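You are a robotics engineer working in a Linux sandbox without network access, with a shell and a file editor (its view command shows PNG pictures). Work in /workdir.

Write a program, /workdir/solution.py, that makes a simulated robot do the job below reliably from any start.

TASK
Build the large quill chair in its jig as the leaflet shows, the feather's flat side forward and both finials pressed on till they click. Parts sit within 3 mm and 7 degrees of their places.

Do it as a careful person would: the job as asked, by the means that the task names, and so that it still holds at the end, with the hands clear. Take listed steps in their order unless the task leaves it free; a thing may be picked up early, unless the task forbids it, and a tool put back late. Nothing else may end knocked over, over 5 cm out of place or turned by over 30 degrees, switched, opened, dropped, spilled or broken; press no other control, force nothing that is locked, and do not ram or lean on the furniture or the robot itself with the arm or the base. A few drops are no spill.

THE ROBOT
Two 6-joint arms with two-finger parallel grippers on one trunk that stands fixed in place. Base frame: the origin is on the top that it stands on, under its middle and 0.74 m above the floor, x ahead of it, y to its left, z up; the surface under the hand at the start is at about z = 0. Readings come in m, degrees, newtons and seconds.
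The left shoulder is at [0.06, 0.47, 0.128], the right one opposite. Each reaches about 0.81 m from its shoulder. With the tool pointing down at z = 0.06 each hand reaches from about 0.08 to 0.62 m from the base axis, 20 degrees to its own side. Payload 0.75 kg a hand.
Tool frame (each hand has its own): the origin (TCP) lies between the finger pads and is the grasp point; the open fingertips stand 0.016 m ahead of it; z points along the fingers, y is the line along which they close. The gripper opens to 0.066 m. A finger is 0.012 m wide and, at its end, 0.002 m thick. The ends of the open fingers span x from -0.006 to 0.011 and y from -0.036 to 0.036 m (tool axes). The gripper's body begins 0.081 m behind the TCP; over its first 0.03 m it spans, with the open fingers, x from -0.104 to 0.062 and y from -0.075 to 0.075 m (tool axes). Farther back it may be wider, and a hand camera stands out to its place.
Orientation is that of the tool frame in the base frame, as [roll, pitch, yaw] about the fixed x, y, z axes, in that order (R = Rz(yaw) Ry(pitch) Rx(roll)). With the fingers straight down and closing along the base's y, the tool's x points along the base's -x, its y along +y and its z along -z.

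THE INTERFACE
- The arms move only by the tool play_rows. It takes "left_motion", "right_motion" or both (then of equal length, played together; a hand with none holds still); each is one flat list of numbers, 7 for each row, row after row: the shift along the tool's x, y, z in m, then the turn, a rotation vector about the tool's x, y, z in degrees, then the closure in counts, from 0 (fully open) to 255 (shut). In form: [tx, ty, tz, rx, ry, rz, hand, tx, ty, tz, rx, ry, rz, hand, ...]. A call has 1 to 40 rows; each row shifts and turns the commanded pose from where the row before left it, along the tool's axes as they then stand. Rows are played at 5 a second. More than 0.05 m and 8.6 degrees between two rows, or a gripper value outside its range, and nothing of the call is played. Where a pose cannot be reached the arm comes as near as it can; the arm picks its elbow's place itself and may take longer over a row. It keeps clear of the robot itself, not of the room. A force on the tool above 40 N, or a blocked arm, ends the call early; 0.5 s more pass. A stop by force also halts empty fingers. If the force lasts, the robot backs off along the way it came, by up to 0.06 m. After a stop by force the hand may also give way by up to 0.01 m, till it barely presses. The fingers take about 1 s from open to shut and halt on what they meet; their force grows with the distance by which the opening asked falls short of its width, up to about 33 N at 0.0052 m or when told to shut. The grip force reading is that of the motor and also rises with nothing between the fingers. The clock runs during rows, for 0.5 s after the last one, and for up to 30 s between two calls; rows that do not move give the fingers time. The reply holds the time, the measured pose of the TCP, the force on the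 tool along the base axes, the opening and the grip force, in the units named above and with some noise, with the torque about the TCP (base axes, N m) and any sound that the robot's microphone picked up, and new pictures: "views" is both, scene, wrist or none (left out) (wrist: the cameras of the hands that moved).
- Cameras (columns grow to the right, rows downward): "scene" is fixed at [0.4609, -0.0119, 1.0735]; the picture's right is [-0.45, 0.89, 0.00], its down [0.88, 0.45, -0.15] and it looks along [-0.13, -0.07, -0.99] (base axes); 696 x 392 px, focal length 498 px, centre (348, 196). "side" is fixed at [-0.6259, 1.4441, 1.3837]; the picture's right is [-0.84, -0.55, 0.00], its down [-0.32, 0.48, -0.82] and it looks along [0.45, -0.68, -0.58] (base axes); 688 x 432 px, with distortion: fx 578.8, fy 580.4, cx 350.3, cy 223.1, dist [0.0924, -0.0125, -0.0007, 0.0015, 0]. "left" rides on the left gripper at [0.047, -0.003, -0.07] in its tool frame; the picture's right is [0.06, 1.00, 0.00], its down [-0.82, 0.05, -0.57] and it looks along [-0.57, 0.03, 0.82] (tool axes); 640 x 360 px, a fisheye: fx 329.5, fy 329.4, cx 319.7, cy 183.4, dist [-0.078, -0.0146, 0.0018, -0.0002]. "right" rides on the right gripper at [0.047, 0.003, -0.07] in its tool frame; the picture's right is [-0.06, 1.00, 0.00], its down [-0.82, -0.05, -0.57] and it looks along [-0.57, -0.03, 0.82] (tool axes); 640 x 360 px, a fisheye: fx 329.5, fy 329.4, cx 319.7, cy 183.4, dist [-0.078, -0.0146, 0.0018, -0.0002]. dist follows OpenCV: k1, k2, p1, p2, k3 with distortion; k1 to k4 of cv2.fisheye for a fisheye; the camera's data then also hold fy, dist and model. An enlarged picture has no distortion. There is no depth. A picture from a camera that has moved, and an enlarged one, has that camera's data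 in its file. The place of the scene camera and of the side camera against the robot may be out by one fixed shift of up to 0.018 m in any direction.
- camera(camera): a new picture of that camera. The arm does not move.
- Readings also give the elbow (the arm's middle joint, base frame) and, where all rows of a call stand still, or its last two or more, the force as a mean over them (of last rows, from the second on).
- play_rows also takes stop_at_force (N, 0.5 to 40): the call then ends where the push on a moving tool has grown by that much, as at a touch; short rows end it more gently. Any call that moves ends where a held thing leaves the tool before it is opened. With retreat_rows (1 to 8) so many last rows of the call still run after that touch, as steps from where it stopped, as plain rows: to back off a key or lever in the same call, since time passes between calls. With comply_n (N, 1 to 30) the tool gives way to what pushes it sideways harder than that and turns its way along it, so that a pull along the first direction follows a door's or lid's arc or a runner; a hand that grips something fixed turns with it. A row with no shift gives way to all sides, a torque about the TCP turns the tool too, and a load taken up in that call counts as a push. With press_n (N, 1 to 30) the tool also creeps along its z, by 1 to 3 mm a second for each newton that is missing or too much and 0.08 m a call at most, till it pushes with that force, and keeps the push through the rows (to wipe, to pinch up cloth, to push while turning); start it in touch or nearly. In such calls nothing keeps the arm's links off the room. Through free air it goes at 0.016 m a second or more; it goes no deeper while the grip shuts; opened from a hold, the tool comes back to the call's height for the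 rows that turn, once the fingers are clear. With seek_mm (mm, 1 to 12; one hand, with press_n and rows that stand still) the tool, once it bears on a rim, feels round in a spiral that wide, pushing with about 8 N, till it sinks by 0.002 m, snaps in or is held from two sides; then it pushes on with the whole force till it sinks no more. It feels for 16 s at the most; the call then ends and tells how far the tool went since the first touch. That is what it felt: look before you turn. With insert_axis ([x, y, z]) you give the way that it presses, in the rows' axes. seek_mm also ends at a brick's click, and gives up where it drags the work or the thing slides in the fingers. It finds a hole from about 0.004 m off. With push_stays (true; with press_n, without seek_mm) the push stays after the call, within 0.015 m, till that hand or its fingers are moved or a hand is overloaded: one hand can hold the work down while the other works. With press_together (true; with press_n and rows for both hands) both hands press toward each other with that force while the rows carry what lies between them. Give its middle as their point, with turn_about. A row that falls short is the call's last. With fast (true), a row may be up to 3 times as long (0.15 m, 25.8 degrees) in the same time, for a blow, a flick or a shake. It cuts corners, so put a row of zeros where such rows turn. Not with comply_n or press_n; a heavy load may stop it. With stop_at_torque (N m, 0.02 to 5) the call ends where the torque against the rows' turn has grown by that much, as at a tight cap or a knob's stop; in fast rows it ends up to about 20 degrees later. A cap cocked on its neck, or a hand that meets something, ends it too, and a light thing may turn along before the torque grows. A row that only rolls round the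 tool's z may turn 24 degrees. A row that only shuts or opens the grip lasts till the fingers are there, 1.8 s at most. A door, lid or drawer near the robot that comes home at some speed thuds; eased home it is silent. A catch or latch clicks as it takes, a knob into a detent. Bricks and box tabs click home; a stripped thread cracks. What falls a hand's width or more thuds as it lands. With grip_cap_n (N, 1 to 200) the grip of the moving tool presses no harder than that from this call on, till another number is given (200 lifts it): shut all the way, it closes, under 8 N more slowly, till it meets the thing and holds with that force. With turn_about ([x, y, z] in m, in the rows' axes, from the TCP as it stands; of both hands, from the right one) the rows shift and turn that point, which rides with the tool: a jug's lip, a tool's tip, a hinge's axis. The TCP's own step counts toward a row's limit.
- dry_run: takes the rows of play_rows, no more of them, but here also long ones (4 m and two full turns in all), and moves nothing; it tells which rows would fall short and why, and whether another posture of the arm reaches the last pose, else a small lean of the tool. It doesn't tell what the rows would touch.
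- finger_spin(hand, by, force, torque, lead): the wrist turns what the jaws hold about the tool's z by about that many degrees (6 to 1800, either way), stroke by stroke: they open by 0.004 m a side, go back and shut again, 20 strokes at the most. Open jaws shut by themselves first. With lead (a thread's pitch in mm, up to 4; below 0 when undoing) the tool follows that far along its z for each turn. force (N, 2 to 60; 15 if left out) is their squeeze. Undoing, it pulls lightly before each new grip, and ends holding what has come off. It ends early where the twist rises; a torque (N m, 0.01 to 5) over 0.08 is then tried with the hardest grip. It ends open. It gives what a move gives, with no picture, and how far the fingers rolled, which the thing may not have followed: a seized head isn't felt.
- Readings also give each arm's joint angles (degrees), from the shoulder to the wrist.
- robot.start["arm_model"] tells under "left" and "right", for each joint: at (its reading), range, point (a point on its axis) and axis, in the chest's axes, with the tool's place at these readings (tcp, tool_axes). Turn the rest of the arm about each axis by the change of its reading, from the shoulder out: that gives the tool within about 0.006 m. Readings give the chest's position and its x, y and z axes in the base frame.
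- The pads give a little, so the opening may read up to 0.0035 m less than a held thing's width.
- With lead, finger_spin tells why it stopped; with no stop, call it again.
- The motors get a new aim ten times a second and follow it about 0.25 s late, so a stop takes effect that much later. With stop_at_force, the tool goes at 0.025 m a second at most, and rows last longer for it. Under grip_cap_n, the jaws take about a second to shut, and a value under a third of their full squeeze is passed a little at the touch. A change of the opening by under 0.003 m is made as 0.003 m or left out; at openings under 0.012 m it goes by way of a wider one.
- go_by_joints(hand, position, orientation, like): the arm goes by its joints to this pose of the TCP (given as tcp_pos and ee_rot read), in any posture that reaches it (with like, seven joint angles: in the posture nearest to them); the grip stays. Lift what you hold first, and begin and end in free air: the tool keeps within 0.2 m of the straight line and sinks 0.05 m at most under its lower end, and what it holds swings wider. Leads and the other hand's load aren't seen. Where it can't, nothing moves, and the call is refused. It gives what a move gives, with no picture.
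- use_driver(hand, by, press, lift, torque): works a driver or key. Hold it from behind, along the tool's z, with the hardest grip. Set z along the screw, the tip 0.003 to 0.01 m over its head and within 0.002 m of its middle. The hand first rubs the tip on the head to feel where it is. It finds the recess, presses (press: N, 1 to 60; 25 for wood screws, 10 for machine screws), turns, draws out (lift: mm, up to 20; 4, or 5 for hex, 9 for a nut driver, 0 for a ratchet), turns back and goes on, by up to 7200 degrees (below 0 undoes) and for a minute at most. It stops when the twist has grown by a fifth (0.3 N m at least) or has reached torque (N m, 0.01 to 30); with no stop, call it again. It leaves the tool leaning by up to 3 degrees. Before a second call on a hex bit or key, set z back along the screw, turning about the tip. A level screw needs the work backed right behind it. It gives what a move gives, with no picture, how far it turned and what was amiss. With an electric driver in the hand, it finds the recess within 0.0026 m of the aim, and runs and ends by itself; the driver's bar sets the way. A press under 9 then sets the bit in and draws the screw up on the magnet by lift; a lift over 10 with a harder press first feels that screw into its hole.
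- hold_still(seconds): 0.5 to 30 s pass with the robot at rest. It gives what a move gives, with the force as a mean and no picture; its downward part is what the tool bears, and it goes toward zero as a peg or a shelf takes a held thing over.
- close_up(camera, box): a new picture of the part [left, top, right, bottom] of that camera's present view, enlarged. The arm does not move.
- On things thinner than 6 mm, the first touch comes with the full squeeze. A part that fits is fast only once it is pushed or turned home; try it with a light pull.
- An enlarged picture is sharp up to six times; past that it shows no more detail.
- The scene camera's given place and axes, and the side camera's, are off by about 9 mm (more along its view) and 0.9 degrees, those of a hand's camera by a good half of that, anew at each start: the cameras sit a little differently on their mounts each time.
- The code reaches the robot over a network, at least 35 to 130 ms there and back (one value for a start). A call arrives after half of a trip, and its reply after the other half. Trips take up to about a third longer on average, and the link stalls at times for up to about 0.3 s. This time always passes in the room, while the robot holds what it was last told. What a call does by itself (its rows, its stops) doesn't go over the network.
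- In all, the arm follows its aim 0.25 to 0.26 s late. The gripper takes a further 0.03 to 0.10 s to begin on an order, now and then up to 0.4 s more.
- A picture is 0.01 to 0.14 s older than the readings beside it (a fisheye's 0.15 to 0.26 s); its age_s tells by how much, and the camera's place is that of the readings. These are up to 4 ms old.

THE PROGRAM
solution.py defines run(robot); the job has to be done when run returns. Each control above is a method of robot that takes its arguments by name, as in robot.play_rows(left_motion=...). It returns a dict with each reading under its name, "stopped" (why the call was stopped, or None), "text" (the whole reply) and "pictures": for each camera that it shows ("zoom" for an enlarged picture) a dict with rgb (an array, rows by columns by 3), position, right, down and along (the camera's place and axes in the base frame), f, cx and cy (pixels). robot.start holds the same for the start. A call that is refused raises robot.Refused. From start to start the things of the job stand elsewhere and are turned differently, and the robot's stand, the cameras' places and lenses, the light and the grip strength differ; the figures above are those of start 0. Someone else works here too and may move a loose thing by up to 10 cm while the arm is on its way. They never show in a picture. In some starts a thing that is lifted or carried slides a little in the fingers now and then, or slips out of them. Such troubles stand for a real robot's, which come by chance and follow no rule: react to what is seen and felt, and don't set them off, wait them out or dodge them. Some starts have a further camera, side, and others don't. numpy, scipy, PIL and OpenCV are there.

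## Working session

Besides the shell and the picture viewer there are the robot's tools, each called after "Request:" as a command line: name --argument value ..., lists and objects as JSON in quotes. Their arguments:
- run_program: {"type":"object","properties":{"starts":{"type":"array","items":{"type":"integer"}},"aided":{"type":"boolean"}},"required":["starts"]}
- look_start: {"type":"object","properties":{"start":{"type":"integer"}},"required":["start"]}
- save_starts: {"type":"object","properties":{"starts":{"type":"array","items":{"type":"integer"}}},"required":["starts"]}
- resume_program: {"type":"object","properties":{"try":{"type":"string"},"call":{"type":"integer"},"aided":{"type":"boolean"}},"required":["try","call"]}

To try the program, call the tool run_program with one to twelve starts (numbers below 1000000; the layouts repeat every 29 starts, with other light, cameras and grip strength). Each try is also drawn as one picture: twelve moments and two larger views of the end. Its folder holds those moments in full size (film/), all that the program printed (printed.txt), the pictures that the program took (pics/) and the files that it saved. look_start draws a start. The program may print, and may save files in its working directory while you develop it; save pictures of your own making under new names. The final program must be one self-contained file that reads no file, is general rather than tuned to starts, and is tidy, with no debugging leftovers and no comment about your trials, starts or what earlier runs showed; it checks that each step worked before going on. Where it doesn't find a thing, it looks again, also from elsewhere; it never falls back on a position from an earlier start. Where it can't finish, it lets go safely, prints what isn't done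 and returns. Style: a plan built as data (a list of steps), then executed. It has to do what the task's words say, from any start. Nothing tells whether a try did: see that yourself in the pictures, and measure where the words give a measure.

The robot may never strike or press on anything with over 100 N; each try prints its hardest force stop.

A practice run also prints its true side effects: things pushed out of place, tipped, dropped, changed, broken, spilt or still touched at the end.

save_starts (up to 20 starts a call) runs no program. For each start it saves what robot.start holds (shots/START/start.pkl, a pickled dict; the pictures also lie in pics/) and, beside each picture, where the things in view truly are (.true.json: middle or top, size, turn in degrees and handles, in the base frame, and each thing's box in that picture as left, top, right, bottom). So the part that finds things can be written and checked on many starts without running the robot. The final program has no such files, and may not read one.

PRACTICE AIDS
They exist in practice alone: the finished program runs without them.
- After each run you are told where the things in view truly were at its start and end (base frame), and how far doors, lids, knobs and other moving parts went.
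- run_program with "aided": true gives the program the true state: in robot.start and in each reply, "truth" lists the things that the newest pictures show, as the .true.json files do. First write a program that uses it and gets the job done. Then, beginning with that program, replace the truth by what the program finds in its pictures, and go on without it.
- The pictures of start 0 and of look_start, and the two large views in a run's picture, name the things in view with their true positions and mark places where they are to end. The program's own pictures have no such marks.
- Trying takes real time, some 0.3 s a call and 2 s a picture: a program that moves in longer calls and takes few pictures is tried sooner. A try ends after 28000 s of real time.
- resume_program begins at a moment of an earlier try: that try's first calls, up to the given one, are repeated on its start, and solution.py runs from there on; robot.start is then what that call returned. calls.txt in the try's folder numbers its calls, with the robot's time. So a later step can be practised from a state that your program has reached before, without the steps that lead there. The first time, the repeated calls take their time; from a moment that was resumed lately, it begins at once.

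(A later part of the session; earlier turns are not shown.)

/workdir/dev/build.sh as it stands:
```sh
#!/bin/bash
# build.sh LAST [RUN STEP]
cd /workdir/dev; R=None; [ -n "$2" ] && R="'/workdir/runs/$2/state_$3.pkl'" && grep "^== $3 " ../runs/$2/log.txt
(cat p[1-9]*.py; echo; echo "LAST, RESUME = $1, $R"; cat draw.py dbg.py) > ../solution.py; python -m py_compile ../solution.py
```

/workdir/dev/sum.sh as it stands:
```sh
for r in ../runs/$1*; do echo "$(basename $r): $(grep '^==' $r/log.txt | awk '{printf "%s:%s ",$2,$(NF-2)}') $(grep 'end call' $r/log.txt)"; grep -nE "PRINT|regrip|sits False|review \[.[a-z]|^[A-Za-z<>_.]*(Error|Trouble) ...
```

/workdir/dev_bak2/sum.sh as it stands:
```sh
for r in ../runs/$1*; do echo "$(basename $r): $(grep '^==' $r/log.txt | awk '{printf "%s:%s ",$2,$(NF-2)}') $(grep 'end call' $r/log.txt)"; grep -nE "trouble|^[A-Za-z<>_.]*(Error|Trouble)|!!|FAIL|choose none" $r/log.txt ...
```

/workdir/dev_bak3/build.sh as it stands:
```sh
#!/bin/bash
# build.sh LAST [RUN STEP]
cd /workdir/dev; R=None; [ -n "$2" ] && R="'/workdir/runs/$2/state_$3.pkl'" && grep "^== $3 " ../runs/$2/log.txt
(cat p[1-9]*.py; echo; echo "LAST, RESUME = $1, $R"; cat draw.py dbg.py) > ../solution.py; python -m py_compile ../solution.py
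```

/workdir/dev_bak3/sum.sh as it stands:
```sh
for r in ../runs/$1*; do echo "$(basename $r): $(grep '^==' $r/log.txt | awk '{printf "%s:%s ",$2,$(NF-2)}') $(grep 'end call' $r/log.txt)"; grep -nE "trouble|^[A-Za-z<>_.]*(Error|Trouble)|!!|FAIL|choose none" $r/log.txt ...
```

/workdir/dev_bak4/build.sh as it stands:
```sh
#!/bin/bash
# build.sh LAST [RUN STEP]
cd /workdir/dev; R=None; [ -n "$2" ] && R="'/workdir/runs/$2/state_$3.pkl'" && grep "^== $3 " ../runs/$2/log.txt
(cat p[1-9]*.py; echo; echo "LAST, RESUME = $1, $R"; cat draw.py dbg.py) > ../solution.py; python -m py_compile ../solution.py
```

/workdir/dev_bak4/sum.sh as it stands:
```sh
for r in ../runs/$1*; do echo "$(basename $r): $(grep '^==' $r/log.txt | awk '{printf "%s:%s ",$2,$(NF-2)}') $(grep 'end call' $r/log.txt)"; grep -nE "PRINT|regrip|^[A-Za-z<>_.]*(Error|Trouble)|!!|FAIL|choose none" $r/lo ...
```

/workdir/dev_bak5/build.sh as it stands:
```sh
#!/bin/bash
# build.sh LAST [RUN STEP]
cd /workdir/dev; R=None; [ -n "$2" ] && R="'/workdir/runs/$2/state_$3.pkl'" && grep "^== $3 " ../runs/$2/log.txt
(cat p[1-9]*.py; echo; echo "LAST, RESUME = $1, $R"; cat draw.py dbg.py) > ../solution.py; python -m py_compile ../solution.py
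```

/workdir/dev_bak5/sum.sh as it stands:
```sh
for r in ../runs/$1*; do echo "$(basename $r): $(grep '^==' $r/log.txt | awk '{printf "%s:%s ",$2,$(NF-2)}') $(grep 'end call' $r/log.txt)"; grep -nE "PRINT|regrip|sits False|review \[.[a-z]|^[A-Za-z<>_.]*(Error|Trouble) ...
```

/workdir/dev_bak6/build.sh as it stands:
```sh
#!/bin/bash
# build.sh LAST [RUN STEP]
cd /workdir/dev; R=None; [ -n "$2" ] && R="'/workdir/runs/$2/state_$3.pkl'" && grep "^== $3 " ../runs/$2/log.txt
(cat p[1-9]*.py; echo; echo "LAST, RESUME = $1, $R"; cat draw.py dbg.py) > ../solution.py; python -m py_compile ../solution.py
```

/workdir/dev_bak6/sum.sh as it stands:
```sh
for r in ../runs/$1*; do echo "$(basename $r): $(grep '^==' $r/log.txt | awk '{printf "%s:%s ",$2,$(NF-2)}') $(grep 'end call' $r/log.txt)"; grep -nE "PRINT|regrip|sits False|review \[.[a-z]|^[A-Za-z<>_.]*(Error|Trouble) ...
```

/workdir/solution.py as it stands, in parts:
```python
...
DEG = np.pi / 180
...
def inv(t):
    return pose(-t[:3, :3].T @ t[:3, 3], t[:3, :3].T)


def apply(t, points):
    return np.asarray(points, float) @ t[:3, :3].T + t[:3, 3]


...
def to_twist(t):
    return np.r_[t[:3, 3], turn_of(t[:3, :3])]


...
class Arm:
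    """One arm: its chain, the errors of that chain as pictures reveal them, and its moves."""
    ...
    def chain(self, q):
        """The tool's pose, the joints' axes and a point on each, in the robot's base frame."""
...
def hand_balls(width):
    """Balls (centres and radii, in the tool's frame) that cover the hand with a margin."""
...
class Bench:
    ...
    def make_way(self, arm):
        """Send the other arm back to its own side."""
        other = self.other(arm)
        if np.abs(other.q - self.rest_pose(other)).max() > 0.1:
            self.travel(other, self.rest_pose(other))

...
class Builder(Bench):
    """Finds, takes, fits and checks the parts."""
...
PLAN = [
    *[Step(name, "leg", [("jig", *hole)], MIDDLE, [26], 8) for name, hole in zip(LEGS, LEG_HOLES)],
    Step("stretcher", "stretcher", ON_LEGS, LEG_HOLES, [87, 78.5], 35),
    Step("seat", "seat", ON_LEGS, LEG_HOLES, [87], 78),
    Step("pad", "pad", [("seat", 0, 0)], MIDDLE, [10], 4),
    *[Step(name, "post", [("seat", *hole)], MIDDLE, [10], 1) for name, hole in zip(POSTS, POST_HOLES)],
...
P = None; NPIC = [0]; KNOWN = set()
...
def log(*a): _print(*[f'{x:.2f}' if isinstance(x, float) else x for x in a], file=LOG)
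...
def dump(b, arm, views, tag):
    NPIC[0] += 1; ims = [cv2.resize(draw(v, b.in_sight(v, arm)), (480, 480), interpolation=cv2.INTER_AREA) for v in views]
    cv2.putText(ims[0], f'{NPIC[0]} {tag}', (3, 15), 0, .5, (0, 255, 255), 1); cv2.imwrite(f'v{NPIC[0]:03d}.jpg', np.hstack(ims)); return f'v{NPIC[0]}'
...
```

```bash
cd /workdir/dev; bash sum.sh 050 12 | cut -c1-200; sed -n '/^== 12 /,$p' ../runs/050_start406307/log.txt | grep -v "^    [a-z ]* \[.*False$" | cut -c1-190 | head -120
```

```text
050_start374377: 0:80 1:160 2:206 3:254 4:299 5:363 6:418 7:477 8:524 9:570 10:632 10:692 11:740 99:836 12:837 12:1002 13:1073 99:1215 13:1215 99:1370 13:1370 13:1550 99:1670  end call 797 t 1678.10 c
291:  sits False [ 0.2  0.2  0.2 -0.1  0.1 -4.4] sd 0.5
295:  sits False [ 0.2  0.2  0.3 -0.2 -0.1 -4.7] sd 0.5
305:  did regrip
432:  sits False [-0.4 -0.5  2.1  1.9 -0.5 -0. ] sd 1.5
437:  sits False [-0.2  0.2  1.5  0.4  0.3  0. ] sd 1.5
447:  did regrip
453:   !! None snap
498:PRINT second finial: the finial has turned in the fingers
500:PRINT second finial: there is no place to lay the finial
502:PRINT second finial: there is no place to set the finial down
503:   !! None thud
536:  sits False UNSEEN sd 1.5
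050_start406307: 0:80 1:159 2:205 3:255 4:303 5:364 6:429 7:480 8:525 9:571 10:640 10:700 11:746 99:842 12:842 99:890 12:891 99:1007 12:1008 99:1132 12:1132 99:1207 12:1208 99:1337 12:1337 99:1478 12:
293:  sits False [ 0.   0.   0.1 -0.   0.  -4.2] sd 0.5
297:  sits False [ 0.   0.1  0.   0.2  0.1 -4.3] sd 0.5
307:  did regrip
372:PRINT first finial: the right arm refused: row 1 steps farther than a row can; nothing moved
413:PRINT first finial: the right arm refused: row 1 steps farther than a row can; nothing moved
463:PRINT first finial: the right arm refused: row 1 steps farther than a row can; nothing moved
470:PRINT first finial: the right arm does not reach
473:PRINT first finial: the right arm does not reach
510:PRINT first finial: the fingers close to 0 mm on the finial
556:PRINT first finial: the right arm refused: row 1 steps farther than a row can; nothing moved
624:PRINT first finial: the fingers close to 0 mm on the finial
662:PRINT first finial: the fingers close to 0 mm on the finial
050_start438238: 0:82 1:171 2:222 3:272 4:318 5:392 6:457 7:515 8:562 9:609 10:677 10:736 10:772 11:806 99:890 12:891 13:977 99:1168  end call 582 t 1174.40 cpu 192.60
298:  sits False [  0.1  -0.1  -0.    0.1   0.3 -24.6] sd 0.4
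302:  sits False [  0.   -0.1   0.    0.3   0.1 -24.8] sd 0.3
312:  did regrip
319:  sits False [ 0.2 -0.2 -0.  -0.5  0.6 -4.5] sd 0.5
323:  sits False [ 0.1 -0.2  0.  -0.3  0.5 -4.5] sd 0.4
333:  did regrip
418:   !! None snap
507:   !! None snap
536:PRINT The chair is built.
050_start470168: 0:79 1:164 2:214 3:278 4:323 5:384 99:416 5:417 6:478 7:540 8:588 9:634 10:708 11:769 99:903 12:904 13:1028 99:1172  end call 587 t 1179.80 cpu 193.51
159:PRINT seat: the seat is not where it was
458:   !! None snap
505:   !! None snap
534:PRINT The chair is built.
== 12 first finial call 428 t 842 cpu 157
  look#432 r ok  434/484 d [-0.3 -1.  -0.1] 
   meas inspect finial 0.93/189 d [0.2 0.2 0.4 2.4 0.1 0. ] at [ -46.2 -395.9   16.4] ax [-57.1  -3. ] yaw -146.5 v84 
   meas inspect finial 0.93/190 d [ 0.1 -0.  -0.1  0.   0.1  0. ] at [ -46.2 -395.9   16.2] ax [-57.1  -3. ] yaw -168.7 v85 
 choose right [-3.4  0.  15.5] head -177 lean -36 q [ 36. -18. 162. -76.  20. -76.] -> head 75 lean 50 q [ 53.  18.  76.  24.  40. -32.] short 0.00 cost 7.67 opening 28 2s
    grip 28 width 28.10
  look#436 r ok  201/212 d [-0.  -0.5 -0.1] 
   meas grab finial 0.93/213 d [-0.1  0.1  0.1  0.1 -0.9  0. ] at [ -46.2 -396.    16.3] ax [-57.   -2.9] yaw -170.2 v86 
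PRINT first finial: the right arm refused: row 1 steps farther than a row can; nothing moved
  did open_up
  did open_up
  look#442 l ok  3803/4258 d [-0.4 -0.5  0.6] 
    grip 66 width 66.00
  look#448 r ok  3498/4122 d [0.1 0.2 0.1] 
  look#452 l ok  2143/2460 d [-0.6 -0.5  0.9] 
   meas sits feather 0.67/173 d [-0.1 -0.  -0.3  0.1  0.  -2.5] at [  6.8  -0.4 124.6] ax [ 0.  -0.1] yaw -2.8 v87 
  sits True [-0.1 -0.  -0.3  0.1  0.  -2.5] sd 0.5
== 99 review [] call 452 t 890 cpu 163
== 12 first finial call 452 t 891 cpu 163
  look#456 r ok  329/370 d [-0.1  0.1 -0.2] 
   meas inspect finial 0.92/189 d [ 0.1 -0.1  0.   0.2  0.7 -0. ] at [ -46.3 -395.8   16.2] ax [-57.1  -2.7] yaw -169.1 v88 
   meas inspect finial 0.93/189 d [ 0.1 -0.  -0.  -0.  -0.  -0. ] at [ -46.3 -395.8   16.2] ax [-57.1  -2.6] yaw -168.8 v89 
 choose right [-3.9  0.  14.9] head -177 lean -26 q [  30.  -17.  156.  -34.   22. -122.] -> head 75 lean 60 q [ 52.  15.  86.  43.  27. -51.] short 0.00 cost 8.22 opening 28 1s
    grip 28 width 28.10
  look#460 r ok  198/203 d [-0.3 -0.3 -0.1] 
   meas grab finial 0.92/205 d [-0.3 -0.1 -0.  -0.4 -1.2  0. ] at [ -46.2 -395.8   16.5] ax [-57.  -3.] yaw -170.5 v90 
    creep  [-8.4 -6.2 18. ] -> [ 5.  -6.9  1.2] turn [ 4.5  1.3 -9.9] Fz -1
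    creep  [ 5.  -6.9 16.7] -> [ 3.  -1.6  2.7] turn [ 4.2  0.7 -7.8] Fz -1
    creep  [ 3.  -1.6  2.7] -> [-0.2 -0.7  0.1] turn [ 3.5  1.  -6.5] Fz -2
    grip 0 width 13.40
  look#467 r ok T 108/117 d [-0.4 -0.8 -0.5] 
   meas grab finial 0.70/168 d [-0.1 -1.  -0.3 -3.3 -0.1 -0. ] at [ -45.8 -397.8   16.6] ax [-57.   -0.2] yaw 151.4 v91 
    grip 6 width 7.00
  look#471 l ok  609/714 d [-0.8  0.6 -0.4] 
    creep  [0.3 0.2 8.3] -> [ 0.6 -1.1  1.6] turn [-0.3 -0.1  0.1] Fz 2
    press (8,) [ 0.6 -1.1 10.6] -> [-1.   1.7  1.2] turn [0.5 0.7 0.6] Fz 13
 steady left head -11 lean 73 apart 41 2s
PRINT first finial: the right arm refused: row 1 steps farther than a row can; nothing moved
  look#478 r ok  150/154 d [-0.3 -0.9 -0.2] 
   meas check_hold finial 0.72/43 d [ 0.   0.  -0.2 -0.2 -0.1  0. ] at [ -40.1 -404.7   40.1] ax [-56.7   6.3] yaw 137.9 v92 
    creep  [ 6.2 -8.6 15.1] -> [ 3.4 -4.9  2.2] turn [ 4.4  1.1 -8.8] Fz 0
    creep  [ 3.4 -4.9 11.2] -> [0.6 0.1 1.2] turn [ 3.8  0.7 -6.6] Fz 1
    grip 35.40 width 35.40
    creep  [ 14.2  -0.2 -32. ] -> [ 0.3 -2.2 -1.6] turn [ 3.4  1.2 -6.6] Fz -4
  did put_back
  did open_up
    grip 66 width 66.00
  look#491 l ok  3831/4286 d [-0.8 -0.5  0.5] 
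    grip 66 width 66.00
  look#497 r ok  3491/4126 d [-0.   0.1  0.2] 
  look#501 l ok  2127/2462 d [-0.6 -0.5  0.8] 
   meas sits feather 0.69/173 d [-0.1 -0.  -0.2 -0.  -0.  -2.4] at [  6.8   0.1 124.6] ax [-0.  0.] yaw -2.3 v93 
  sits True [-0.1 -0.  -0.2 -0.  -0.  -2.4] sd 0.5
== 99 review [] call 501 t 1007 cpu 172
== 12 first finial call 501 t 1008 cpu 172
  look#505 r ok  354/397 d [-0.4  0.3 -0.3] 
   meas inspect finial 0.93/188 d [ 0.2  1.5 -0.3  4.7  0.1 -0. ] at [ -45.9 -397.3   16.1] ax [-57.1   2.1] yaw -168.5 v94 
   meas inspect finial 0.93/188 d [ 0.1 -0.  -0.1  0.   0.1 -0. ] at [ -45.9 -397.3   16. ] ax [-57.1   2.1] yaw -168.2 v95 
 choose right [-3.4  0.  15.5] head -182 lean -36 q [ 40. -16. 161. -73.  25. -72.] -> head 75 lean 50 q [ 53.  18.  76.  25.  41. -33.] short 0.00 cost 8.74 opening 28 1s
    grip 28 width 28.10
  look#509 r ok  228/230 d [ 0.6 -0.7  0. ] 
   meas grab finial 0.93/212 d [-0.3 -0.2  0.2 -0.6 -1.4 -0. ] at [ -46.  -397.1   16.3] ax [-57.    1.5] yaw -171.4 v96 
    creep  [-13.1   3.8  17.4] -> [4.7 0.5 4. ] turn [ 3.3  0.8 -7. ] Fz 0
    creep  [ 4.7  0.5 19.5] -> [1.6 5.2 3.6] turn [ 3.3  0.7 -5.2] Fz 2
    creep  [1.6 5.2 3.6] -> [-0.8  4.   1.2] turn [ 2.9  1.2 -4.3] Fz -0
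    creep  [-0.8  4.   1.2] -> [-2.9  3.4 -0.6] turn [ 2.7  1.5 -4.1] Fz -1
    creep  [-2.9  3.4 -0.6] -> [-4.9  2.6 -1.5] turn [ 3.5  1.8 -5.4] Fz 0
    grip 0 width 13.10
  look#518 r ok T 87/91 d [-0.9 -0.6 -0.8] 
   meas grab finial 0.86/214 d [-0.3 -1.2 -0.4 -2.1 -0.2 -0. ] at [ -45.6 -395.5   16.5] ax [-56.9   3.9] yaw 152.5 v97 
    grip 6 width 6.60
  look#522 l ok  617/716 d [-0.6  1.  -0.6] 
    creep  [-0.9  0.9  7.3] -> [-0.2 -0.6  1.7] turn [-0.4 -0.   0.1] Fz 1
    press (8,) [-0.2 -0.6 10.7] -> [-1.5  1.3  0.8] turn [0.4 0.7 0.3] Fz 13
 steady left head -8 lean 73 apart 53 1s
PRINT first finial: the right arm refused: row 1 steps farther than a row can; nothing moved
  look#529 r ok  266/287 d [-0.7 -0.  -1. ] 
   meas check_hold finial 0.88/60 d [ 0.4 -0.  -0.3 -0.1 -0.5 -0. ] at [ -40.7 -394.5   41. ] ax [-56.6   7.5] yaw 89.5 v98 
    creep  [ 5.6  2.8 16.4] -> [5.4 6.7 7.5] turn [ 2.9 -0.2 -5.6] Fz 4
    creep  [ 5.4  6.7 16.5] -> [3.7 8.7 5.7] turn [ 3.9  0.5 -6.1] Fz 3
    grip 22.10 width 21.40
   trouble in put_back the right arm does not reach
PRINT first finial: the right arm does not reach
    grip 21.40 width 21.40
   trouble in open_up the right arm does not reach
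PRINT first finial: the right arm does not reach
    grip 66 width 66.00
  look#542 l ok  3830/4290 d [-0.8 -0.5  0.7] 
    grip 66 width 65.60
  look#548 r ok  3665/4257 d [-0.2  0.2  0.1] 
  look#552 l ok  2126/2468 d [-0.6 -0.3  0.8] 
   meas sits feather 0.69/172 d [-0.1 -0.  -0.2  0.1  0.1 -2.4] at [  6.8   0.1 124.6] ax [ 0.1 -0.1] yaw -2.6 v99 
  sits True [-0.1 -0.  -0.2  0.1  0.1 -2.4] sd 0.5
== 99 review [] call 552 t 1132 cpu 181
== 12 first finial call 552 t 1132 cpu 181
  look#556 r ok  380/428 d [-0.   0.2 -0.4] 
   meas inspect finial 0.17/183 d [-0.   2.5  0.4  0.7 -0.1 -0. ] at [ -46.4 -399.5   14.9] ax [-57.1   2.6] yaw 95.6 v100 
  look#559 r ok  476/530 d [-0.1  0.1 -0.2] 
   meas inspect finial 0.87/185 d [ 0.2  0.1 -0.   0.7 -0.2  0. ] at [ -38.7 -372.6   16.3] ax [-54.2  18. ] yaw 169.5 v101 
   meas inspect finial 0.88/185 d [ 0.1 -0.  -0.  -0.  -0.1  0. ] at [ -38.6 -372.6   16.2] ax [-54.2  17.9] yaw 169.5 v102 
 choose right [-2.7  0.  14.8] head -198 lean -35 q [ 50.  -6. 150. -60.  39. -62.] -> head 75 lean 50 q [ 53.  18.  76.  24.  40. -32.] short 0.00 cost 7.48 opening 28 1s
    grip 28 width 27.70
  look#563 r ok  261/279 d [ 0.6 -0.7  0.4] 
   meas grab finial 0.90/122 d [-0.5 -0.1 -0.2 -0.1 -1.2  0. ] at [ -38.4 -372.6   16.7] ax [-54.2  17.8] yaw 168.0 v103 
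    creep  [ 0.8 16.8 27.3] -> [17.4  9.1 16.2] turn [ 3.3 -1.3 -3.8] Fz 1
    creep  [17.4  9.1 31.7] -> [13.2 16.3 12.6] turn [ 3.6 -0.8 -2.1] Fz 1
    creep  [13.2 16.3 12.6] -> [10.9 15.3 10.7] turn [ 3.2 -0.5 -2. ] Fz -1
    creep  [10.9 15.3 10.7] -> [10.1 14.   9.5] turn [ 3.1 -0.7 -1.7] Fz 2
    creep  [10.1 14.   9.5] -> [ 8.3 12.7  8.5] turn [ 2.6 -0.5 -1.7] Fz 2
    grip 0 width 0.00
PRINT first finial: the fingers close to 0 mm on the finial
  did open_up
    grip 12.00 width 12.10
    creep  [ 18.7  -5.6 -29.1] -> [10.7  4.2  6. ] turn [ 1.3 -1.3 -2. ] Fz -3
  did open_up
  look#577 l ok  3740/4266 d [-1.  -0.7  0.7] 
    grip 66 width 66.00
  look#583 r ok  3516/4146 d [-0.2  0.5  0.1] 
  look#587 l ok  2116/2451 d [-0.5 -0.6  0.9] 
   meas sits feather 0.69/173 d [-0.1 -0.  -0.1 -0.3 -0.2 -2.5] at [  6.8   0.1 124.7] ax [-0.2  0.3] yaw -2.8 v104 
```

```bash
cd /workdir/dev; grep -nE "^ *(43[0-9]|45[4-9]|46[0-6]) " ../runs/050_start406307/calls.txt | cut -c1-330; sed -n '/^== 12 first finial call 552/,$p' ../runs/050_start406307/log.txt | grep -E "choose|PRINT|creep" | cut -c1-190 | head -60
```

```text
430:430 850.8 s play_rows
431:431 850.8 s close_up
432:432 850.8 s close_up
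433:433 855.1 s play_rows
434:434 860.1 s play_rows
435:435 860.1 s close_up
436:436 860.2 s close_up
437:437 866.9 s play_rows
438:438 870.7 s play_rows
439:439 870.7 s close_up
454:454 899.5 s close_up
455:455 899.5 s close_up
456:456 903.3 s play_rows
457:457 909.4 s play_rows
458:458 909.4 s close_up
459:459 909.4 s close_up
460:460 912.3 s play_rows
461:461 915.5 s play_rows
462:462 918.2 s play_rows
463:463 919.6 s play_rows
464:464 920.5 s play_rows
465:465 920.5 s close_up
466:466 920.6 s close_up
 choose right [-2.7  0.  14.8] head -198 lean -35 q [ 50.  -6. 150. -60.  39. -62.] -> head 75 lean 50 q [ 53.  18.  76.  24.  40. -32.] short 0.00 cost 7.48 opening 28 1s
    creep  [ 0.8 16.8 27.3] -> [17.4  9.1 16.2] turn [ 3.3 -1.3 -3.8] Fz 1
    creep  [17.4  9.1 31.7] -> [13.2 16.3 12.6] turn [ 3.6 -0.8 -2.1] Fz 1
    creep  [13.2 16.3 12.6] -> [10.9 15.3 10.7] turn [ 3.2 -0.5 -2. ] Fz -1
    creep  [10.9 15.3 10.7] -> [10.1 14.   9.5] turn [ 3.1 -0.7 -1.7] Fz 2
    creep  [10.1 14.   9.5] -> [ 8.3 12.7  8.5] turn [ 2.6 -0.5 -1.7] Fz 2
PRINT first finial: the fingers close to 0 mm on the finial
    creep  [ 18.7  -5.6 -29.1] -> [10.7  4.2  6. ] turn [ 1.3 -1.3 -2. ] Fz -3
 choose right [-3.9  0.  14.9] head -178 lean -26 q [  35.  -14.  153.  -40.   24. -112.] -> head 75 lean 60 q [ 52.  15.  86.  43.  27. -51.] short 0.00 cost 8.15 opening 28 1s
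    creep  [-2.1 12.4 27.3] -> [12.1 11.8 12.1] turn [ 2.9 -1.2 -2.6] Fz 2
    creep  [12.1 11.8 27.6] -> [ 9.5 11.2 11.1] turn [ 2.1 -1.1 -1. ] Fz 3
    creep  [ 9.5 11.2 11.1] -> [ 6.2 10.1  6.8] turn [ 1.9 -0.7 -1. ] Fz 2
    creep  [ 6.2 10.1  6.8] -> [4.3 8.  5.2] turn [ 1.3 -0.4 -0.8] Fz 0
    creep  [4.3 8.  5.2] -> [2.8 6.2 3.3] turn [ 1.2 -0.1 -0.5] Fz -1
    creep  [-2.1 -1.4  7.6] -> [-1.2 -1.9  2.5] turn [-0.4 -0.2  0.1] Fz 1
    creep  [-1.2 -1.9  2.5] -> [-0.5  0.3 -1. ] turn [-0.2  0.1  0.1] Fz 1
PRINT first finial: the right arm refused: row 1 steps farther than a row can; nothing moved
    creep  [11.2 10.3 21.9] -> [ 9.  12.7 12.4] turn [ 2.7 -1.1 -2. ] Fz 1
    creep  [ 9.  12.7 21.4] -> [ 5.9 10.4  7.7] turn [ 2.1 -0.6 -0.9] Fz -0
    creep  [ 16.2   1.7 -31. ] -> [6.4 2.6 3.2] turn [ 0.9 -0.7 -1.7] Fz -5
 choose right [-3.3  0.  13.8] head -176 lean -17 q [  31.  -10.  146.  -16.   30. -140.] -> head -225 lean -15 q [ 65.  16. 111. -16.  60. -60.] short 0.00 cost 10.61 opening 28 4s
    creep  [-1.3  8.3 26.7] -> [ 8.6  9.4 10.5] turn [ 2.1 -1.  -0.9] Fz 2
    creep  [ 8.6  9.4 26. ] -> [ 4.2 10.1  7. ] turn [ 1.6 -0.8 -0.2] Fz 1
    creep  [ 4.2 10.1  7. ] -> [2.  5.5 3.8] turn [ 1.2 -0.  -0.4] Fz 2
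    creep  [2.  5.5 3.8] -> [0.1 4.6 2.4] turn [ 0.8 -0.  -0.4] Fz 3
    creep  [0.1 4.6 2.4] -> [0.4 3.8 1.5] turn [ 0.6 -0.  -0.3] Fz -0
    creep  [40.2  9.2 42.5] -> [40.4 13.  31.5] turn [ 2.9 -3.  -1.7] Fz 0
    creep  [40.4 13.  40.5] -> [32.2 15.6 27. ] turn [ 3.4 -1.9 -1.7] Fz 2
    creep  [  7.8  -4.1 -33.9] -> [32.6  9.3 20.4] turn [ 2.5 -1.9 -2.1] Fz -3
 choose right [-3.   0.  14.4] head -224 lean -24 q [ 67.  22. 103. -25.  66. -55.] -> head 75 lean 60 q [ 52.  15.  86.  44.  27. -52.] short 0.00 cost 7.07 opening 28 1s
    creep  [27.8 20.1 47.6] -> [37.5 12.3 30. ] turn [ 3.1 -2.3 -1.9] Fz -0
    creep  [37.5 12.3 45.5] -> [29.8 18.3 29.7] turn [ 4.  -2.  -1.1] Fz 1
    creep  [29.8 18.3 29.7] -> [27.  17.1 25.3] turn [ 3.8 -1.9 -1.4] Fz 1
    creep  [27.  17.1 25.3] -> [23.1 20.  23.9] turn [ 4.1 -2.  -0.8] Fz 3
    creep  [23.1 20.  23.9] -> [19.1 19.5 21.1] turn [ 3.8 -1.8 -0.8] Fz 2
PRINT first finial: the fingers close to 0 mm on the finial
    creep  [ 10.9  -7.1 -32.5] -> [19.2 14.1 12. ] turn [ 2.5 -1.5 -1.1] Fz -3
 choose right [-3.4  0.  15.5] head -224 lean -36 q [ 72.  27. 100. -33.  74. -47.] -> head 75 lean 50 q [ 53.  18.  76.  24.  40. -32.] short 0.00 cost 7.00 opening 28 1s
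    creep  [20.  34.2 49.5] -> [31.4 19.  28.8] turn [ 2.3 -1.8 -0.6] Fz -3
    creep  [31.4 19.  44.3] -> [25.8 23.7 35.3] turn [ 4.5 -2.  -0.8] Fz 1
    creep  [25.8 23.7 35.3] -> [20.3 25.6 30.1] turn [ 4.4 -1.4 -0.2] Fz 2
    creep  [20.3 25.6 30.1] -> [19.  24.7 26.4] turn [ 4.3 -1.6 -0.1] Fz 2
    creep  [19.  24.7 26.4] -> [14.9 26.2 23.4] turn [ 4.3 -1.1  0.3] Fz 1
PRINT first finial: the fingers close to 0 mm on the finial
    creep  [ 15.7 -12.  -28.9] -> [14.6 22.1 15.5] turn [ 3.  -1.4  0.1] Fz -2
 choose right [-2.7  0.  14.8] head -224 lean -35 q [ 71.  26. 101. -33.  73. -48.] -> head 75 lean 50 q [ 53.  19.  75.  24.  40. -32.] short 0.00 cost 6.40 opening 28 1s
    creep  [13.4 34.1 49.4] -> [25.1 23.2 30.8] turn [ 2.6 -1.7  0.6] Fz -0
    creep  [25.1 23.2 46.3] -> [19.4 25.8 32.5] turn [ 3.9 -1.6  0.7] Fz 2
    creep  [19.4 25.8 32.5] -> [16.2 26.8 27.6] turn [ 3.8 -1.4  0.7] Fz 2
    creep  [16.2 26.8 27.6] -> [11.2 28.1 23.9] turn [ 4.  -1.1  1.2] Fz 2
    creep  [11.2 28.1 23.9] -> [11.6 25.2 21.1] turn [ 3.7 -1.4  0.4] Fz 1
PRINT first finial: the fingers close to 0 mm on the finial
    creep  [ 15.2 -11.6 -29.3] -> [11.6 23.1 13.3] turn [ 2.8 -1.4  0.7] Fz -2
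PRINT Stopped: the first finial could not be fitted.
PRINT Not done: first finial, second finial.
```

```bash
cd /workdir/dev; ./build.sh 99 050_start406307 12; cat >> ../solution.py <<'E'

_play = Arm.play
def play(arm, orders):
    o0 = arm.order
    try: _play(arm, orders)
    finally:
        log('PLAY', P.n, arm.hand, len(orders), 'order', arm.order / DEG, 'q-order', (arm.q - arm.order) / DEG, 'read', arm.reply[arm.hand + '_joint angles'])
        log('   min pitch', min(o[4] for o in orders) / DEG, 'max elbow', max(o[2] for o in orders) / DEG, 'TEXT', repr(arm.reply['text'][:260]), [k for k in arm.reply if 'left' not in k and 'right' not in k])
    if P.n > 440: raise SystemExit
Arm.play = play
E
```

```text
== 12 first finial call 428 t 842 cpu 157
== 12 first finial call 452 t 891 cpu 163
== 12 first finial call 501 t 1008 cpu 172
== 12 first finial call 552 t 1132 cpu 181
== 12 first finial call 587 t 1208 cpu 189
== 12 first finial call 639 t 1337 cpu 199
== 12 first finial call 699 t 1479 cpu 214
== 12 first finial call 731 t 1559 cpu 221
```

Request:
resume_program --try "050_start406307" --call 428

```text
start 406307: the program ran to its end; ended at 869 s after 14 calls; force stops 0; side effects: none; picture: runs/051_start406307/film.png
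truly, at the start (base frame, m): swan quill leg middle [0.455, 0.32, 0.054], turned -90.0 degrees; swan quill leg middle [0.455, 0.272, 0.054], turned -90.0 degrees; swan quill leg middle [0.455, 0.224, 0.054], turned -90.0 degrees; swan quill leg middle [0.455, 0.176, 0.054], turned -90.0 degrees; quill stretcher frame middle [0.35, 0.185, 0.023], turned -90.0 degrees; maple seat frame middle [0.357, 0.369, 0.021], turned 126.0 degrees; long quill post middle [0.465, -0.136, 0.08], turned -90.0 degrees; long quill post middle [0.465, -0.248, 0.08], turned -90.0 degrees; maple back rail middle [0.38, -0.15, 0.023], turned -90.0 degrees; feather splat middle [0.465, -0.189, 0.055], turned -90.0 degrees; arched crest rail middle [0.33, -0.15, 0.028], turned -90.0 degrees; drop-in seat pad middle [0.275, -0.259, 0.019], turned -46.0 degrees; brass finial middle [0.304, -0.376, 0.017], turned -66.0 degrees; brass finial middle [0.387, -0.391, 0.007], turned -152.0 degrees; weighted chair jig middle [0.325, 0.02, 0.023], turned -90.0 degrees; chair job board middle [0.36, 0.02, 0.014], turned -90.0 degrees
truly, at the end (base frame, m): swan quill leg middle [0.352, -0.012, 0.061], turned -134.0 degrees; swan quill leg middle [0.298, -0.012, 0.061], turned -118.0 degrees; swan quill leg middle [0.352, 0.052, 0.061], turned -118.0 degrees; swan quill leg middle [0.298, 0.052, 0.061], turned -118.0 degrees; quill stretcher frame middle [0.325, 0.02, 0.057], turned -90.0 degrees; maple seat frame middle [0.33, 0.02, 0.101], turned -90.0 degrees; long quill post middle [0.367, 0.056, 0.163], turned -45.0 degrees; long quill post middle [0.367, -0.016, 0.163], turned -102.0 degrees; maple back rail middle [0.367, 0.02, 0.129], turned -90.0 degrees; feather splat middle [0.367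, 0.023, 0.166], turned -93.0 degrees; arched crest rail middle [0.367, 0.02, 0.22], turned -90.0 degrees; drop-in seat pad middle [0.325, 0.02, 0.109], turned 0.0 degrees; brass finial middle [0.304, -0.376, 0.017], turned -66.0 degrees; brass finial middle [0.387, -0.391, 0.007], turned -152.0 degrees; teal t-shirt middle [0.304, 0.545, 0.034], its own corners (two of the hem, then the upper outer ends) [[0.373, 0.545, 0.002], [0.316, 0.545, 0.001], [0.275, 0.639, 0.001], [0.363, 0.463, 0.005]], the middle of its top edge [0.213, 0.55, 0.002], 21% lying open; yellow duster middle [0.384, -0.495, 0.016], its own corners [[0.398, -0.523, 0.001], [0.309, -0.489, 0.001], [0.391, -0.546, 0.021], [0.52, -0.53, 0.001]], 28% lying open
```

```bash
cd /workdir/dev; cut -c1-520 ../runs/051_start406307/log.txt
```

```text
PLAY 429 left 8 order [-47.3 -10.4  98.  -12.6  65.1  27.2] q-order [-0.3  0.5  0.9  0.4 -0.3 -0.2] read [47.6, -9.8, 0.0, 98.8, 12.3, 64.8, -27.2]
   min pitch 52.18 max elbow 98.40 TEXT 't: 844.5\nleft_tcp_pos: [0.2986, 0.1523, 0.2636]\nleft_ee_rot: [179.5, 28.7, 107.9]\nleft_wrist_force: [2.0, -2.8, -1.1]\nleft_moment: [0.02, -0.12, 0.04]\nleft_width: 0.066\nleft_grip_force: 0.1\nleft_joint angles: [47.6, -9.8, 0.0, 98.8, 12.3, 64.8, -27.2]\nleft_elb' ['stopped', 'text', 't', 'chest position', 'chest axes', 'pictures']
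  look#432 l ok  3811/4274 d [-0.6 -0.7  0.6] 
PLAY 433 left 16 order [ -6.3 -27.6 107.4  -0.1  99.5  -0.6] q-order [ 0.1  0.2  0.7  0.  -0.3 -0.2] read [6.1, -27.3, 0.0, 108.0, 0.1, 99.3, 0.7]
   min pitch 66.13 max elbow 107.70 TEXT 't: 849.5\nleft_tcp_pos: [0.2702, 0.447, 0.2705]\nleft_ee_rot: [-179.9, 0.1, 174.6]\nleft_wrist_force: [1.8, -0.1, -0.3]\nleft_moment: [0.07, -0.17, -0.01]\nleft_width: 0.066\nleft_grip_force: 0.0\nleft_joint angles: [6.1, -27.3, 0.0, 108.0, 0.1, 99.3, 0.7]\nleft_elbow' ['stopped', 'text', 't', 'chest position', 'chest axes', 'pictures']
PLAY 434 right 17 order [ 49.4  -4.   92.   11.9  65.8 -28.2] q-order [ 0.2  0.5  0.9 -0.1 -0.3  0.3] read [49.6, -3.5, 0.0, 93.0, 11.7, 65.5, -27.9]
   min pitch 65.72 max elbow 106.93 TEXT 't: 853.5\nleft_tcp_pos: [0.2701, 0.4469, 0.2705]\nleft_ee_rot: [-179.9, 0.1, 174.6]\nleft_wrist_force: [1.6, -0.6, -0.3]\nleft_moment: [0.05, -0.12, 0.0]\nleft_width: 0.066\nleft_grip_force: 0.1\nleft_joint angles: [6.1, -27.3, 0.0, 108.0, 0.1, 99.3, 0.7]\nleft_elbow:' ['stopped', 'text', 't', 'chest position', 'chest axes', 'pictures']
  look#437 r ok  3901/4543 d [-0.7 -0.1 -0.4] 
PLAY 438 right 17 order [  6.1 -27.6 107.4   0.2  99.4   0.4] q-order [ 0.5  0.   0.9 -0.3 -0.3  0.4] read [6.6, -27.5, 0.0, 108.2, -0.1, 99.1, 0.8]
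   min pitch 66.66 max elbow 107.74 TEXT 't: 858.7\nleft_tcp_pos: [0.27, 0.4468, 0.2705]\nleft_ee_rot: [-179.9, 0.0, 174.5]\nleft_wrist_force: [-0.4, 0.2, -0.4]\nleft_moment: [0.01, -0.09, -0.04]\nleft_width: 0.066\nleft_grip_force: 0.0\nleft_joint angles: [6.2, -27.3, 0.0, 108.0, 0.1, 99.3, 0.7]\nleft_elbow:' ['stopped', 'text', 't', 'chest position', 'chest axes', 'pictures']
PLAY 439 left 19 order [-56.1  -0.7  95.    1.7  50.6  -1.9] q-order [ 0.1  0.7  0.7  0.2 -0.2 -0.2] read [56.0, 0.0, 0.0, 95.7, -1.9, 50.5, 2.0]
   min pitch 50.41 max elbow 106.99 TEXT 't: 863.1\nleft_tcp_pos: [0.3273, 0.084, 0.2323]\nleft_ee_rot: [179.1, 33.9, 125.1]\nleft_wrist_force: [0.9, -2.4, 0.5]\nleft_moment: [0.07, 0.06, 0.01]\nleft_width: 0.066\nleft_grip_force: 0.1\nleft_joint angles: [56.0, 0.0, 0.0, 95.7, -1.9, 50.5, 2.0]\nleft_elbow: [0' ['stopped', 'text', 't', 'chest position', 'chest axes', 'pictures']
  look#441 l ok  2139/2471 d [-0.9 -0.7  0.6] 
   meas sits feather 0.69/174 d [-0.1  0.  -0.1 -0.3 -0.3 -2.5] at [  6.8  -0.4 124.7] ax [-0.2  0.3] yaw -2.8 v84 
  sits True [-0.1  0.  -0.1 -0.3 -0.3 -2.5] sd 0.5
== 99 review [] call 441 t 863 cpu 4
    rear right leg [-0.   0.1  0.1  0.2  0.3  0. ] 0/0 False
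    front right leg [-0.1 -0.1  0.3  0.  -0.   0. ] 0/0 False
    rear left leg [-0.1  0.2  0.4  0.1  0.1  0. ] 0/0 False
    front left leg [-0.2  0.5  0.5  0.1 -0.1 -0. ] 0/0 False
    stretcher [ 0.4 -0.4 -0.2 -0.4 -0.2 -0.2] 0/0 False
    seat [ 0.  -0.4 -0.5  0.  -0.  -0.2] 234/259 False
    pad [ 0.4 -0.  -0.1  1.1 -0.2  0.5] 153/189 False
    left post [0.  0.1 0.3 0.1 0.  0.5] 258/303 False
    right post [ 0.1 -0.2  0.3 -0.1 -0.1  0.5] 158/191 False
    back rail [ 0.  -0.1 -0.2 -0.1 -1.  -0.2] 341/373 False
    feather [-0.1  0.  -0.1 -0.3 -0.3 -2.5] 121/174 False
    crest [ 0.8 -0.3 -0.2 -0.1 -0.8 -0.2] 205/281 False
== 12 first finial call 441 t 863 cpu 4
PLAY 442 left 19 order [ -6.4 -27.6 107.4  -0.1  99.4  -0.5] q-order [ 0.  -0.1  0.8 -0.1 -0.3  0. ] read [6.4, -27.6, 0.0, 108.2, 0.2, 99.1, 0.5]
   min pitch 51.60 max elbow 107.74 TEXT 't: 868.8\nleft_tcp_pos: [0.2694, 0.4459, 0.2712]\nleft_ee_rot: [-179.8, 0.4, 174.1]\nleft_wrist_force: [0.6, -0.8, 0.3]\nleft_moment: [0.04, -0.09, 0.03]\nleft_width: 0.066\nleft_grip_force: 0.1\nleft_joint angles: [6.4, -27.6, 0.0, 108.2, 0.2, 99.1, 0.5]\nleft_elbow:' ['stopped', 'text', 't', 'chest position', 'chest axes', 'pictures']
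end call 442 t 868.80 cpu 4.50
```

```bash
cd /workdir/dev; ./build.sh 99 050_start406307 12 >/dev/null; cat >> ../solution.py <<'E'

STAGES = [PLAN]
_play = Arm.play
def play(arm, orders):
    o0 = arm.order
    try: _play(arm, orders)
    finally:
        log('PLAY', P.n, arm.hand, len(orders), 'order', arm.order / DEG, 'q-order', (arm.q - arm.order) / DEG, 'read', arm.reply[arm.hand + '_joint angles'])
        log('   min pitch', min(o[4] for o in orders) / DEG, 'max elbow', max(o[2] for o in orders) / DEG, 'TEXT', [l for l in arm.reply['text'].split('\n') if not l.startswith(('left_', 'right_', 'chest', 't:'))])
        if np.abs(arm.q - arm.order).max() > 3 * DEG: log(np.array(orders) / DEG)
    if P.n > 440: raise SystemExit
Arm.play = play
E
```

```text
(no output)
```

Request:
resume_program --try "050_start406307" --call 428

```text
start 406307: the program ran to its end; ended at 874 s after 15 calls; force stops 0; side effects: none; picture: runs/052_start406307/film.png
truly, at the start (base frame, m): swan quill leg middle [0.455, 0.32, 0.054], turned -90.0 degrees; swan quill leg middle [0.455, 0.272, 0.054], turned -90.0 degrees; swan quill leg middle [0.455, 0.224, 0.054], turned -90.0 degrees; swan quill leg middle [0.455, 0.176, 0.054], turned -90.0 degrees; quill stretcher frame middle [0.35, 0.185, 0.023], turned -90.0 degrees; maple seat frame middle [0.357, 0.369, 0.021], turned 126.0 degrees; long quill post middle [0.465, -0.136, 0.08], turned -90.0 degrees; long quill post middle [0.465, -0.248, 0.08], turned -90.0 degrees; maple back rail middle [0.38, -0.15, 0.023], turned -90.0 degrees; feather splat middle [0.465, -0.189, 0.055], turned -90.0 degrees; arched crest rail middle [0.33, -0.15, 0.028], turned -90.0 degrees; drop-in seat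 pad middle [0.275, -0.259, 0.019], turned -46.0 degrees; brass finial middle [0.304, -0.376, 0.017], turned -66.0 degrees; brass finial middle [0.387, -0.391, 0.007], turned -152.0 degrees; weighted chair jig middle [0.325, 0.02, 0.023], turned -90.0 degrees; chair job board middle [0.36, 0.02, 0.014], turned -90.0 degrees
truly, at the end (base frame, m): swan quill leg middle [0.352, -0.012, 0.061], turned -134.0 degrees; swan quill leg middle [0.298, -0.012, 0.061], turned -118.0 degrees; swan quill leg middle [0.352, 0.052, 0.061], turned -118.0 degrees; swan quill leg middle [0.298, 0.052, 0.061], turned -118.0 degrees; quill stretcher frame middle [0.325, 0.02, 0.057], turned -90.0 degrees; maple seat frame middle [0.33, 0.02, 0.101], turned -90.0 degrees; long quill post middle [0.367, 0.056, 0.163], turned -45.0 degrees; long quill post middle [0.367, -0.016, 0.163], turned -102.0 degrees; maple back rail middle [0.367, 0.02, 0.129], turned -90.0 degrees; feather splat middle [0.367, 0.023, 0.166], turned -93.0 degrees; arched crest rail middle [0.367, 0.02, 0.22], turned -90.0 degrees; drop-in seat pad middle [0.325, 0.02, 0.109], turned 0.0 degrees; brass finial middle [0.304, -0.376, 0.017], turned -66.0 degrees; brass finial middle [0.387, -0.391, 0.007], turned -152.0 degrees; teal t-shirt middle [0.304, 0.545, 0.034], its own corners (two of the hem, then the upper outer ends) [[0.373, 0.545, 0.002], [0.316, 0.545, 0.001], [0.275, 0.639, 0.001], [0.363, 0.463, 0.005]], the middle of its top edge [0.213, 0.55, 0.002], 21% lying open; yellow duster middle [0.384, -0.495, 0.016], its own corners [[0.398, -0.523, 0.001], [0.309, -0.489, 0.001], [0.391, -0.546, 0.021], [0.52, -0.53, 0.001]], 28% lying open
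first finial: the right arm refused: row 1 steps farther than a row can; nothing moved
```

```bash
cd /workdir/dev; cut -c1-420 ../runs/052_start406307/log.txt | head -90
```

```text
== 12 first finial call 428 t 0 cpu 0
PLAY 429 left 19 order [ -6.4 -27.5 107.4  -0.1  99.4  -0.6] q-order [-0.  -0.1  0.9 -0.  -0.4  0.3] read [6.4, -27.5, 0.0, 108.3, 0.1, 99.1, 0.3]
   min pitch 51.53 max elbow 107.72 TEXT ["left joints allow a turn about the tool's z of: [170.0, -170.0]"]
PLAY 430 right 12 order [ 21.  -12.  132.   -2.1  60.8   1.4] q-order [ 0.3  0.2  0.5 -0.3  0.   0.5] read [21.3, -11.7, 0.0, 132.5, -2.4, 60.8, 1.8]
   min pitch 60.72 max elbow 132.30 TEXT ["right joints allow a turn about the tool's z of: [170.0, -170.0]"]
  look#432 r ok  431/483 d [-0.2 -0.1 -0.4] 
   meas inspect finial 0.93/191 d [ 0.2  0.1  0.5  2.3 -0.  -0. ] at [ -46.4 -395.8   16.5] ax [-57.1  -3.1] yaw -147.3 v84 
   meas inspect finial 0.93/190 d [ 0.1 -0.  -0.   0.  -0.  -0. ] at [ -46.4 -395.8   16.3] ax [-57.1  -3.1] yaw -168.7 v85 
 choose right [-3.4  0.  15.5] head -177 lean -36 q [ 36. -18. 162. -76.  20. -77.] -> head 75 lean 50 q [ 53.  18.  76.  24.  40. -32.] short 0.00 cost 7.62 opening 28 1s
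PLAY 433 right 3 order [ 21.  -12.  132.   -2.1  60.8   1.4] q-order [ 0.4  0.2  0.5 -0.3 -0.   0.5] read [21.3, -11.7, 0.0, 132.5, -2.4, 60.8, 1.8]
   min pitch 60.81 max elbow 132.00 TEXT ["right joints allow a turn about the tool's z of: [170.0, -170.0]"]
    grip 28 width 28.10
PLAY 434 right 27 order [ 42.1 -27.5 160.3 -55.1  29.3 -96.7] q-order [-1.5  1.5 -2.1  4.3  2.8  8.5] read [40.6, -25.9, 0.0, 158.3, -51.0, 32.0, -88.2]
   min pitch 29.16 max elbow 160.63 TEXT ["right hand out of reach, approached as far as the arm can: row 22 (row 22: the arm would meet the robot's body; short by 0.004 m and 7.0 degrees)", "right joints allow a turn about the tool's z of: [260.0, 0.0]"]
[[ 21.4 -12.3 132.5  -3.   60.3  -0.2]
 [ 22.1 -12.8 133.4  -4.7  59.3  -3.5]
 [ 23.1 -13.5 134.8  -7.2  57.7  -8.2]
 [ 24.1 -14.3 136.1  -9.8  56.2 -12.8]
 [ 25.1 -15.  137.5 -12.3  54.8 -17.4]
 [ 26.1 -15.8 138.8 -14.8  53.3 -22. ]
 [ 27.  -16.5 140.1 -17.3  51.8 -26.6]
 [ 28.  -17.2 141.5 -19.7  50.3 -31.1]
 [ 29.  -18.  142.8 -22.2  48.9 -35.6]
 [ 30.  -18.7 144.1 -24.6  47.4 -40.1]
 [ 30.9 -19.4 145.4 -27.   46.  -44.6]
 [ 31.9 -20.1 146.7 -29.4  44.6 -49. ]
 [ 32.8 -20.8 148.  -31.8  43.1 -53.5]
 [ 33.8 -21.5 149.3 -34.2  41.7 -57.9]
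 [ 34.7 -22.2 150.5 -36.6  40.3 -62.2]
 [ 35.7 -22.9 151.8 -39.   38.9 -66.6]
 [ 36.6 -23.6 153.1 -41.3  37.5 -71. ]
 [ 37.5 -24.3 154.3 -43.7  36.1 -75.3]
 [ 38.5 -25.  155.6 -46.   34.7 -79.6]
 [ 39.4 -25.7 156.9 -48.4  33.3 -83.9]
 [ 40.3 -26.4 158.1 -50.7  31.9 -88.2]
 [ 41.3 -27.1 159.4 -53.   30.6 -92.5]
 [ 41.9 -27.6 160.2 -54.6  29.6 -95.5]
 [ 42.2 -27.8 160.6 -55.4  29.2 -96.9]
 [ 42.2 -27.8 160.6 -55.4  29.2 -96.9]
 [ 42.2 -27.8 160.6 -55.4  29.2 -96.9]
 [ 42.1 -27.5 160.3 -55.1  29.3 -96.7]]
  look#436 r ok  203/211 d [-0.2 -0.8 -0.3] 
   meas grab finial 0.94/213 d [-0.2  0.2  0.   0.1 -1.   0. ] at [ -46.4 -396.    16.5] ax [-57.   -2.9] yaw -170.2 v86 
PLAY 437 right 11 order [ 42.1 -27.5 160.3 -55.1  29.3 -96.7] q-order [-1.5  1.5 -2.1  4.3  2.8  8.5] read [40.6, -25.9, 0.0, 158.3, -51.0, 32.0, -88.2]
   min pitch 22.89 max elbow 158.70 TEXT ["right hand out of reach, approached as far as the arm can: row 22 (row 22: the arm would meet the robot's body; short by 0.004 m and 7.0 degrees)", "right joints allow a turn about the tool's z of: [260.0, 0.0]"]
[[ 39.6 -24.5 157.6 -53.1  30.1 -90.4]
 [ 38.9 -23.5 158.2 -55.2  27.5 -92.2]
 [ 37.8 -22.5 158.7 -58.5  24.9 -92.9]
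 [ 36.6 -20.5 158.3 -62.1  23.2 -93.4]
 [ 36.8 -20.  157.9 -61.7  23.6 -93.8]
 [ 37.  -20.5 158.3 -61.3  23.2 -94.1]
 [ 36.8 -20.9 158.7 -61.7  22.9 -93.8]
 [ 36.6 -20.5 158.3 -62.   23.2 -93.5]
 [ 36.8 -20.1 158.  -61.7  23.4 -93.8]
 [ 36.9 -20.5 158.3 -61.4  23.2 -94. ]
 [ 36.8 -20.5 158.3 -61.7  23.2 -93.8]]
PRINT first finial: the right arm refused: row 1 steps farther than a row can; nothing moved
  did open_up
  did open_up
PLAY 438 right 29 order [  6.3 -27.7 107.6   0.   99.1   0.2] q-order [-12.3  -1.2   2.7   5.9   0.5   1.4] read [-6.0, -29.0, 0.0, 110.4, 6.0, 99.6, 1.6]
   min pitch 30.13 max elbow 159.68 TEXT ["right joints allow a turn about the tool's z of: [170.0, -170.0]"]
[[ 41.7 -27.5 159.7 -54.5  30.1 -95.5]
 [ 40.8 -27.5 158.4 -53.1  31.9 -93.1]
 [ 39.5 -27.6 156.4 -51.1  34.4 -89.6]
 [ 38.2 -27.6 154.5 -49.   37.  -86. ]
 [ 36.8 -27.6 152.5 -47.   39.6 -82.5]
 [ 35.5 -27.6 150.6 -44.9  42.1 -78.9]
 [ 34.2 -27.7 148.6 -42.9  44.8 -75.2]
 [ 32.8 -27.7 146.6 -40.8  47.4 -71.6]
 [ 31.5 -27.7 144.6 -38.7  50.1 -67.9]
 [ 30.1 -27.7 142.5 -36.5  52.7 -64.2]
 [ 28.7 -27.7 140.5 -34.4  55.5 -60.4]
 [ 27.3 -27.8 138.4 -32.2  58.2 -56.6]
 [ 25.9 -27.8 136.3 -30.   61.  -52.7]
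 [ 24.4 -27.8 134.1 -27.8  63.8 -48.8]
 [ 22.9 -27.8 132.  -25.5  66.7 -44.8]
 [ 21.4 -27.9 129.8 -23.2  69.6 -40.8]
 [ 19.9 -27.9 127.5 -20.9  72.5 -36.7]
 [ 18.4 -27.9 125.2 -18.5  75.6 -32.5]
 [ 16.8 -27.9 122.9 -16.   78.6 -28.2]
 [ 15.2 -28.  120.5 -13.5  81.8 -23.8]
 [ 13.5 -28.  118.  -10.9  85.1 -19.3]
 [ 11.8 -28.  115.5  -8.3  88.4 -14.7]
 [ 10.  -28.1 112.8  -5.5  91.9  -9.8]
 [  8.1 -28.1 110.1  -2.7  95.5  -4.9]
 [  6.8 -28.1 108.2  -0.7  98.   -1.4]
 [  6.2 -28.1 107.2   0.3  99.3   0.4]
 [  6.2 -28.1 107.2   0.3  99.3   0.4]
 [  6.2 -28.1 107.2   0.3  99.3   0.4]
 [  6.3 -27.7 107.6   0.   99.1   0.2]]
```

```bash
cd /workdir/dev; ./build.sh 99 050_start406307 12 >/dev/null; cat >> ../solution.py <<'E'

def probe(b, plan):
    rng = np.random.default_rng(1); out = []
    b.make_way(b.arms[1]); b.make_way(b.arms[0])
    while len(out) < 260:
        arm = b.arms[len(out) % 2]
        q = rng.uniform((-80, -55, 135, -150, 12, -171), (80, 25, 174, 150, 122, 171)) * DEG
        T = arm.chain(q)[0]; B = hand_balls(66)
        if T[2, 2] > 0.1 or (apply(T, B[:, :3])[:, 2] - B[:, 3]).min() < 0 or T[2, 3] > 260: continue
        qs = np.linspace(arm.order, q, 41); tools = [arm.chain(x)[0] for x in qs]
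        rows = [float(v) for a, c in zip(tools, tools[1:]) for s in [to_twist(inv(a) @ c)] for v in (*s[:3] / 1000, *s[3:] / DEG, 0)]
        try: r = P.dry_run(**{arm.hand + '_motion': rows})
        except Exception as e: r = dict(text='EXC ' + str(e))
        out.append((arm.hand, qs, r['text']))
        if len(out) < 4: log(r)
    pickle.dump(out, open('probe.pkl', 'wb'))
    raise SystemExit
Builder.build = probe
E
```

```text
(no output)
```

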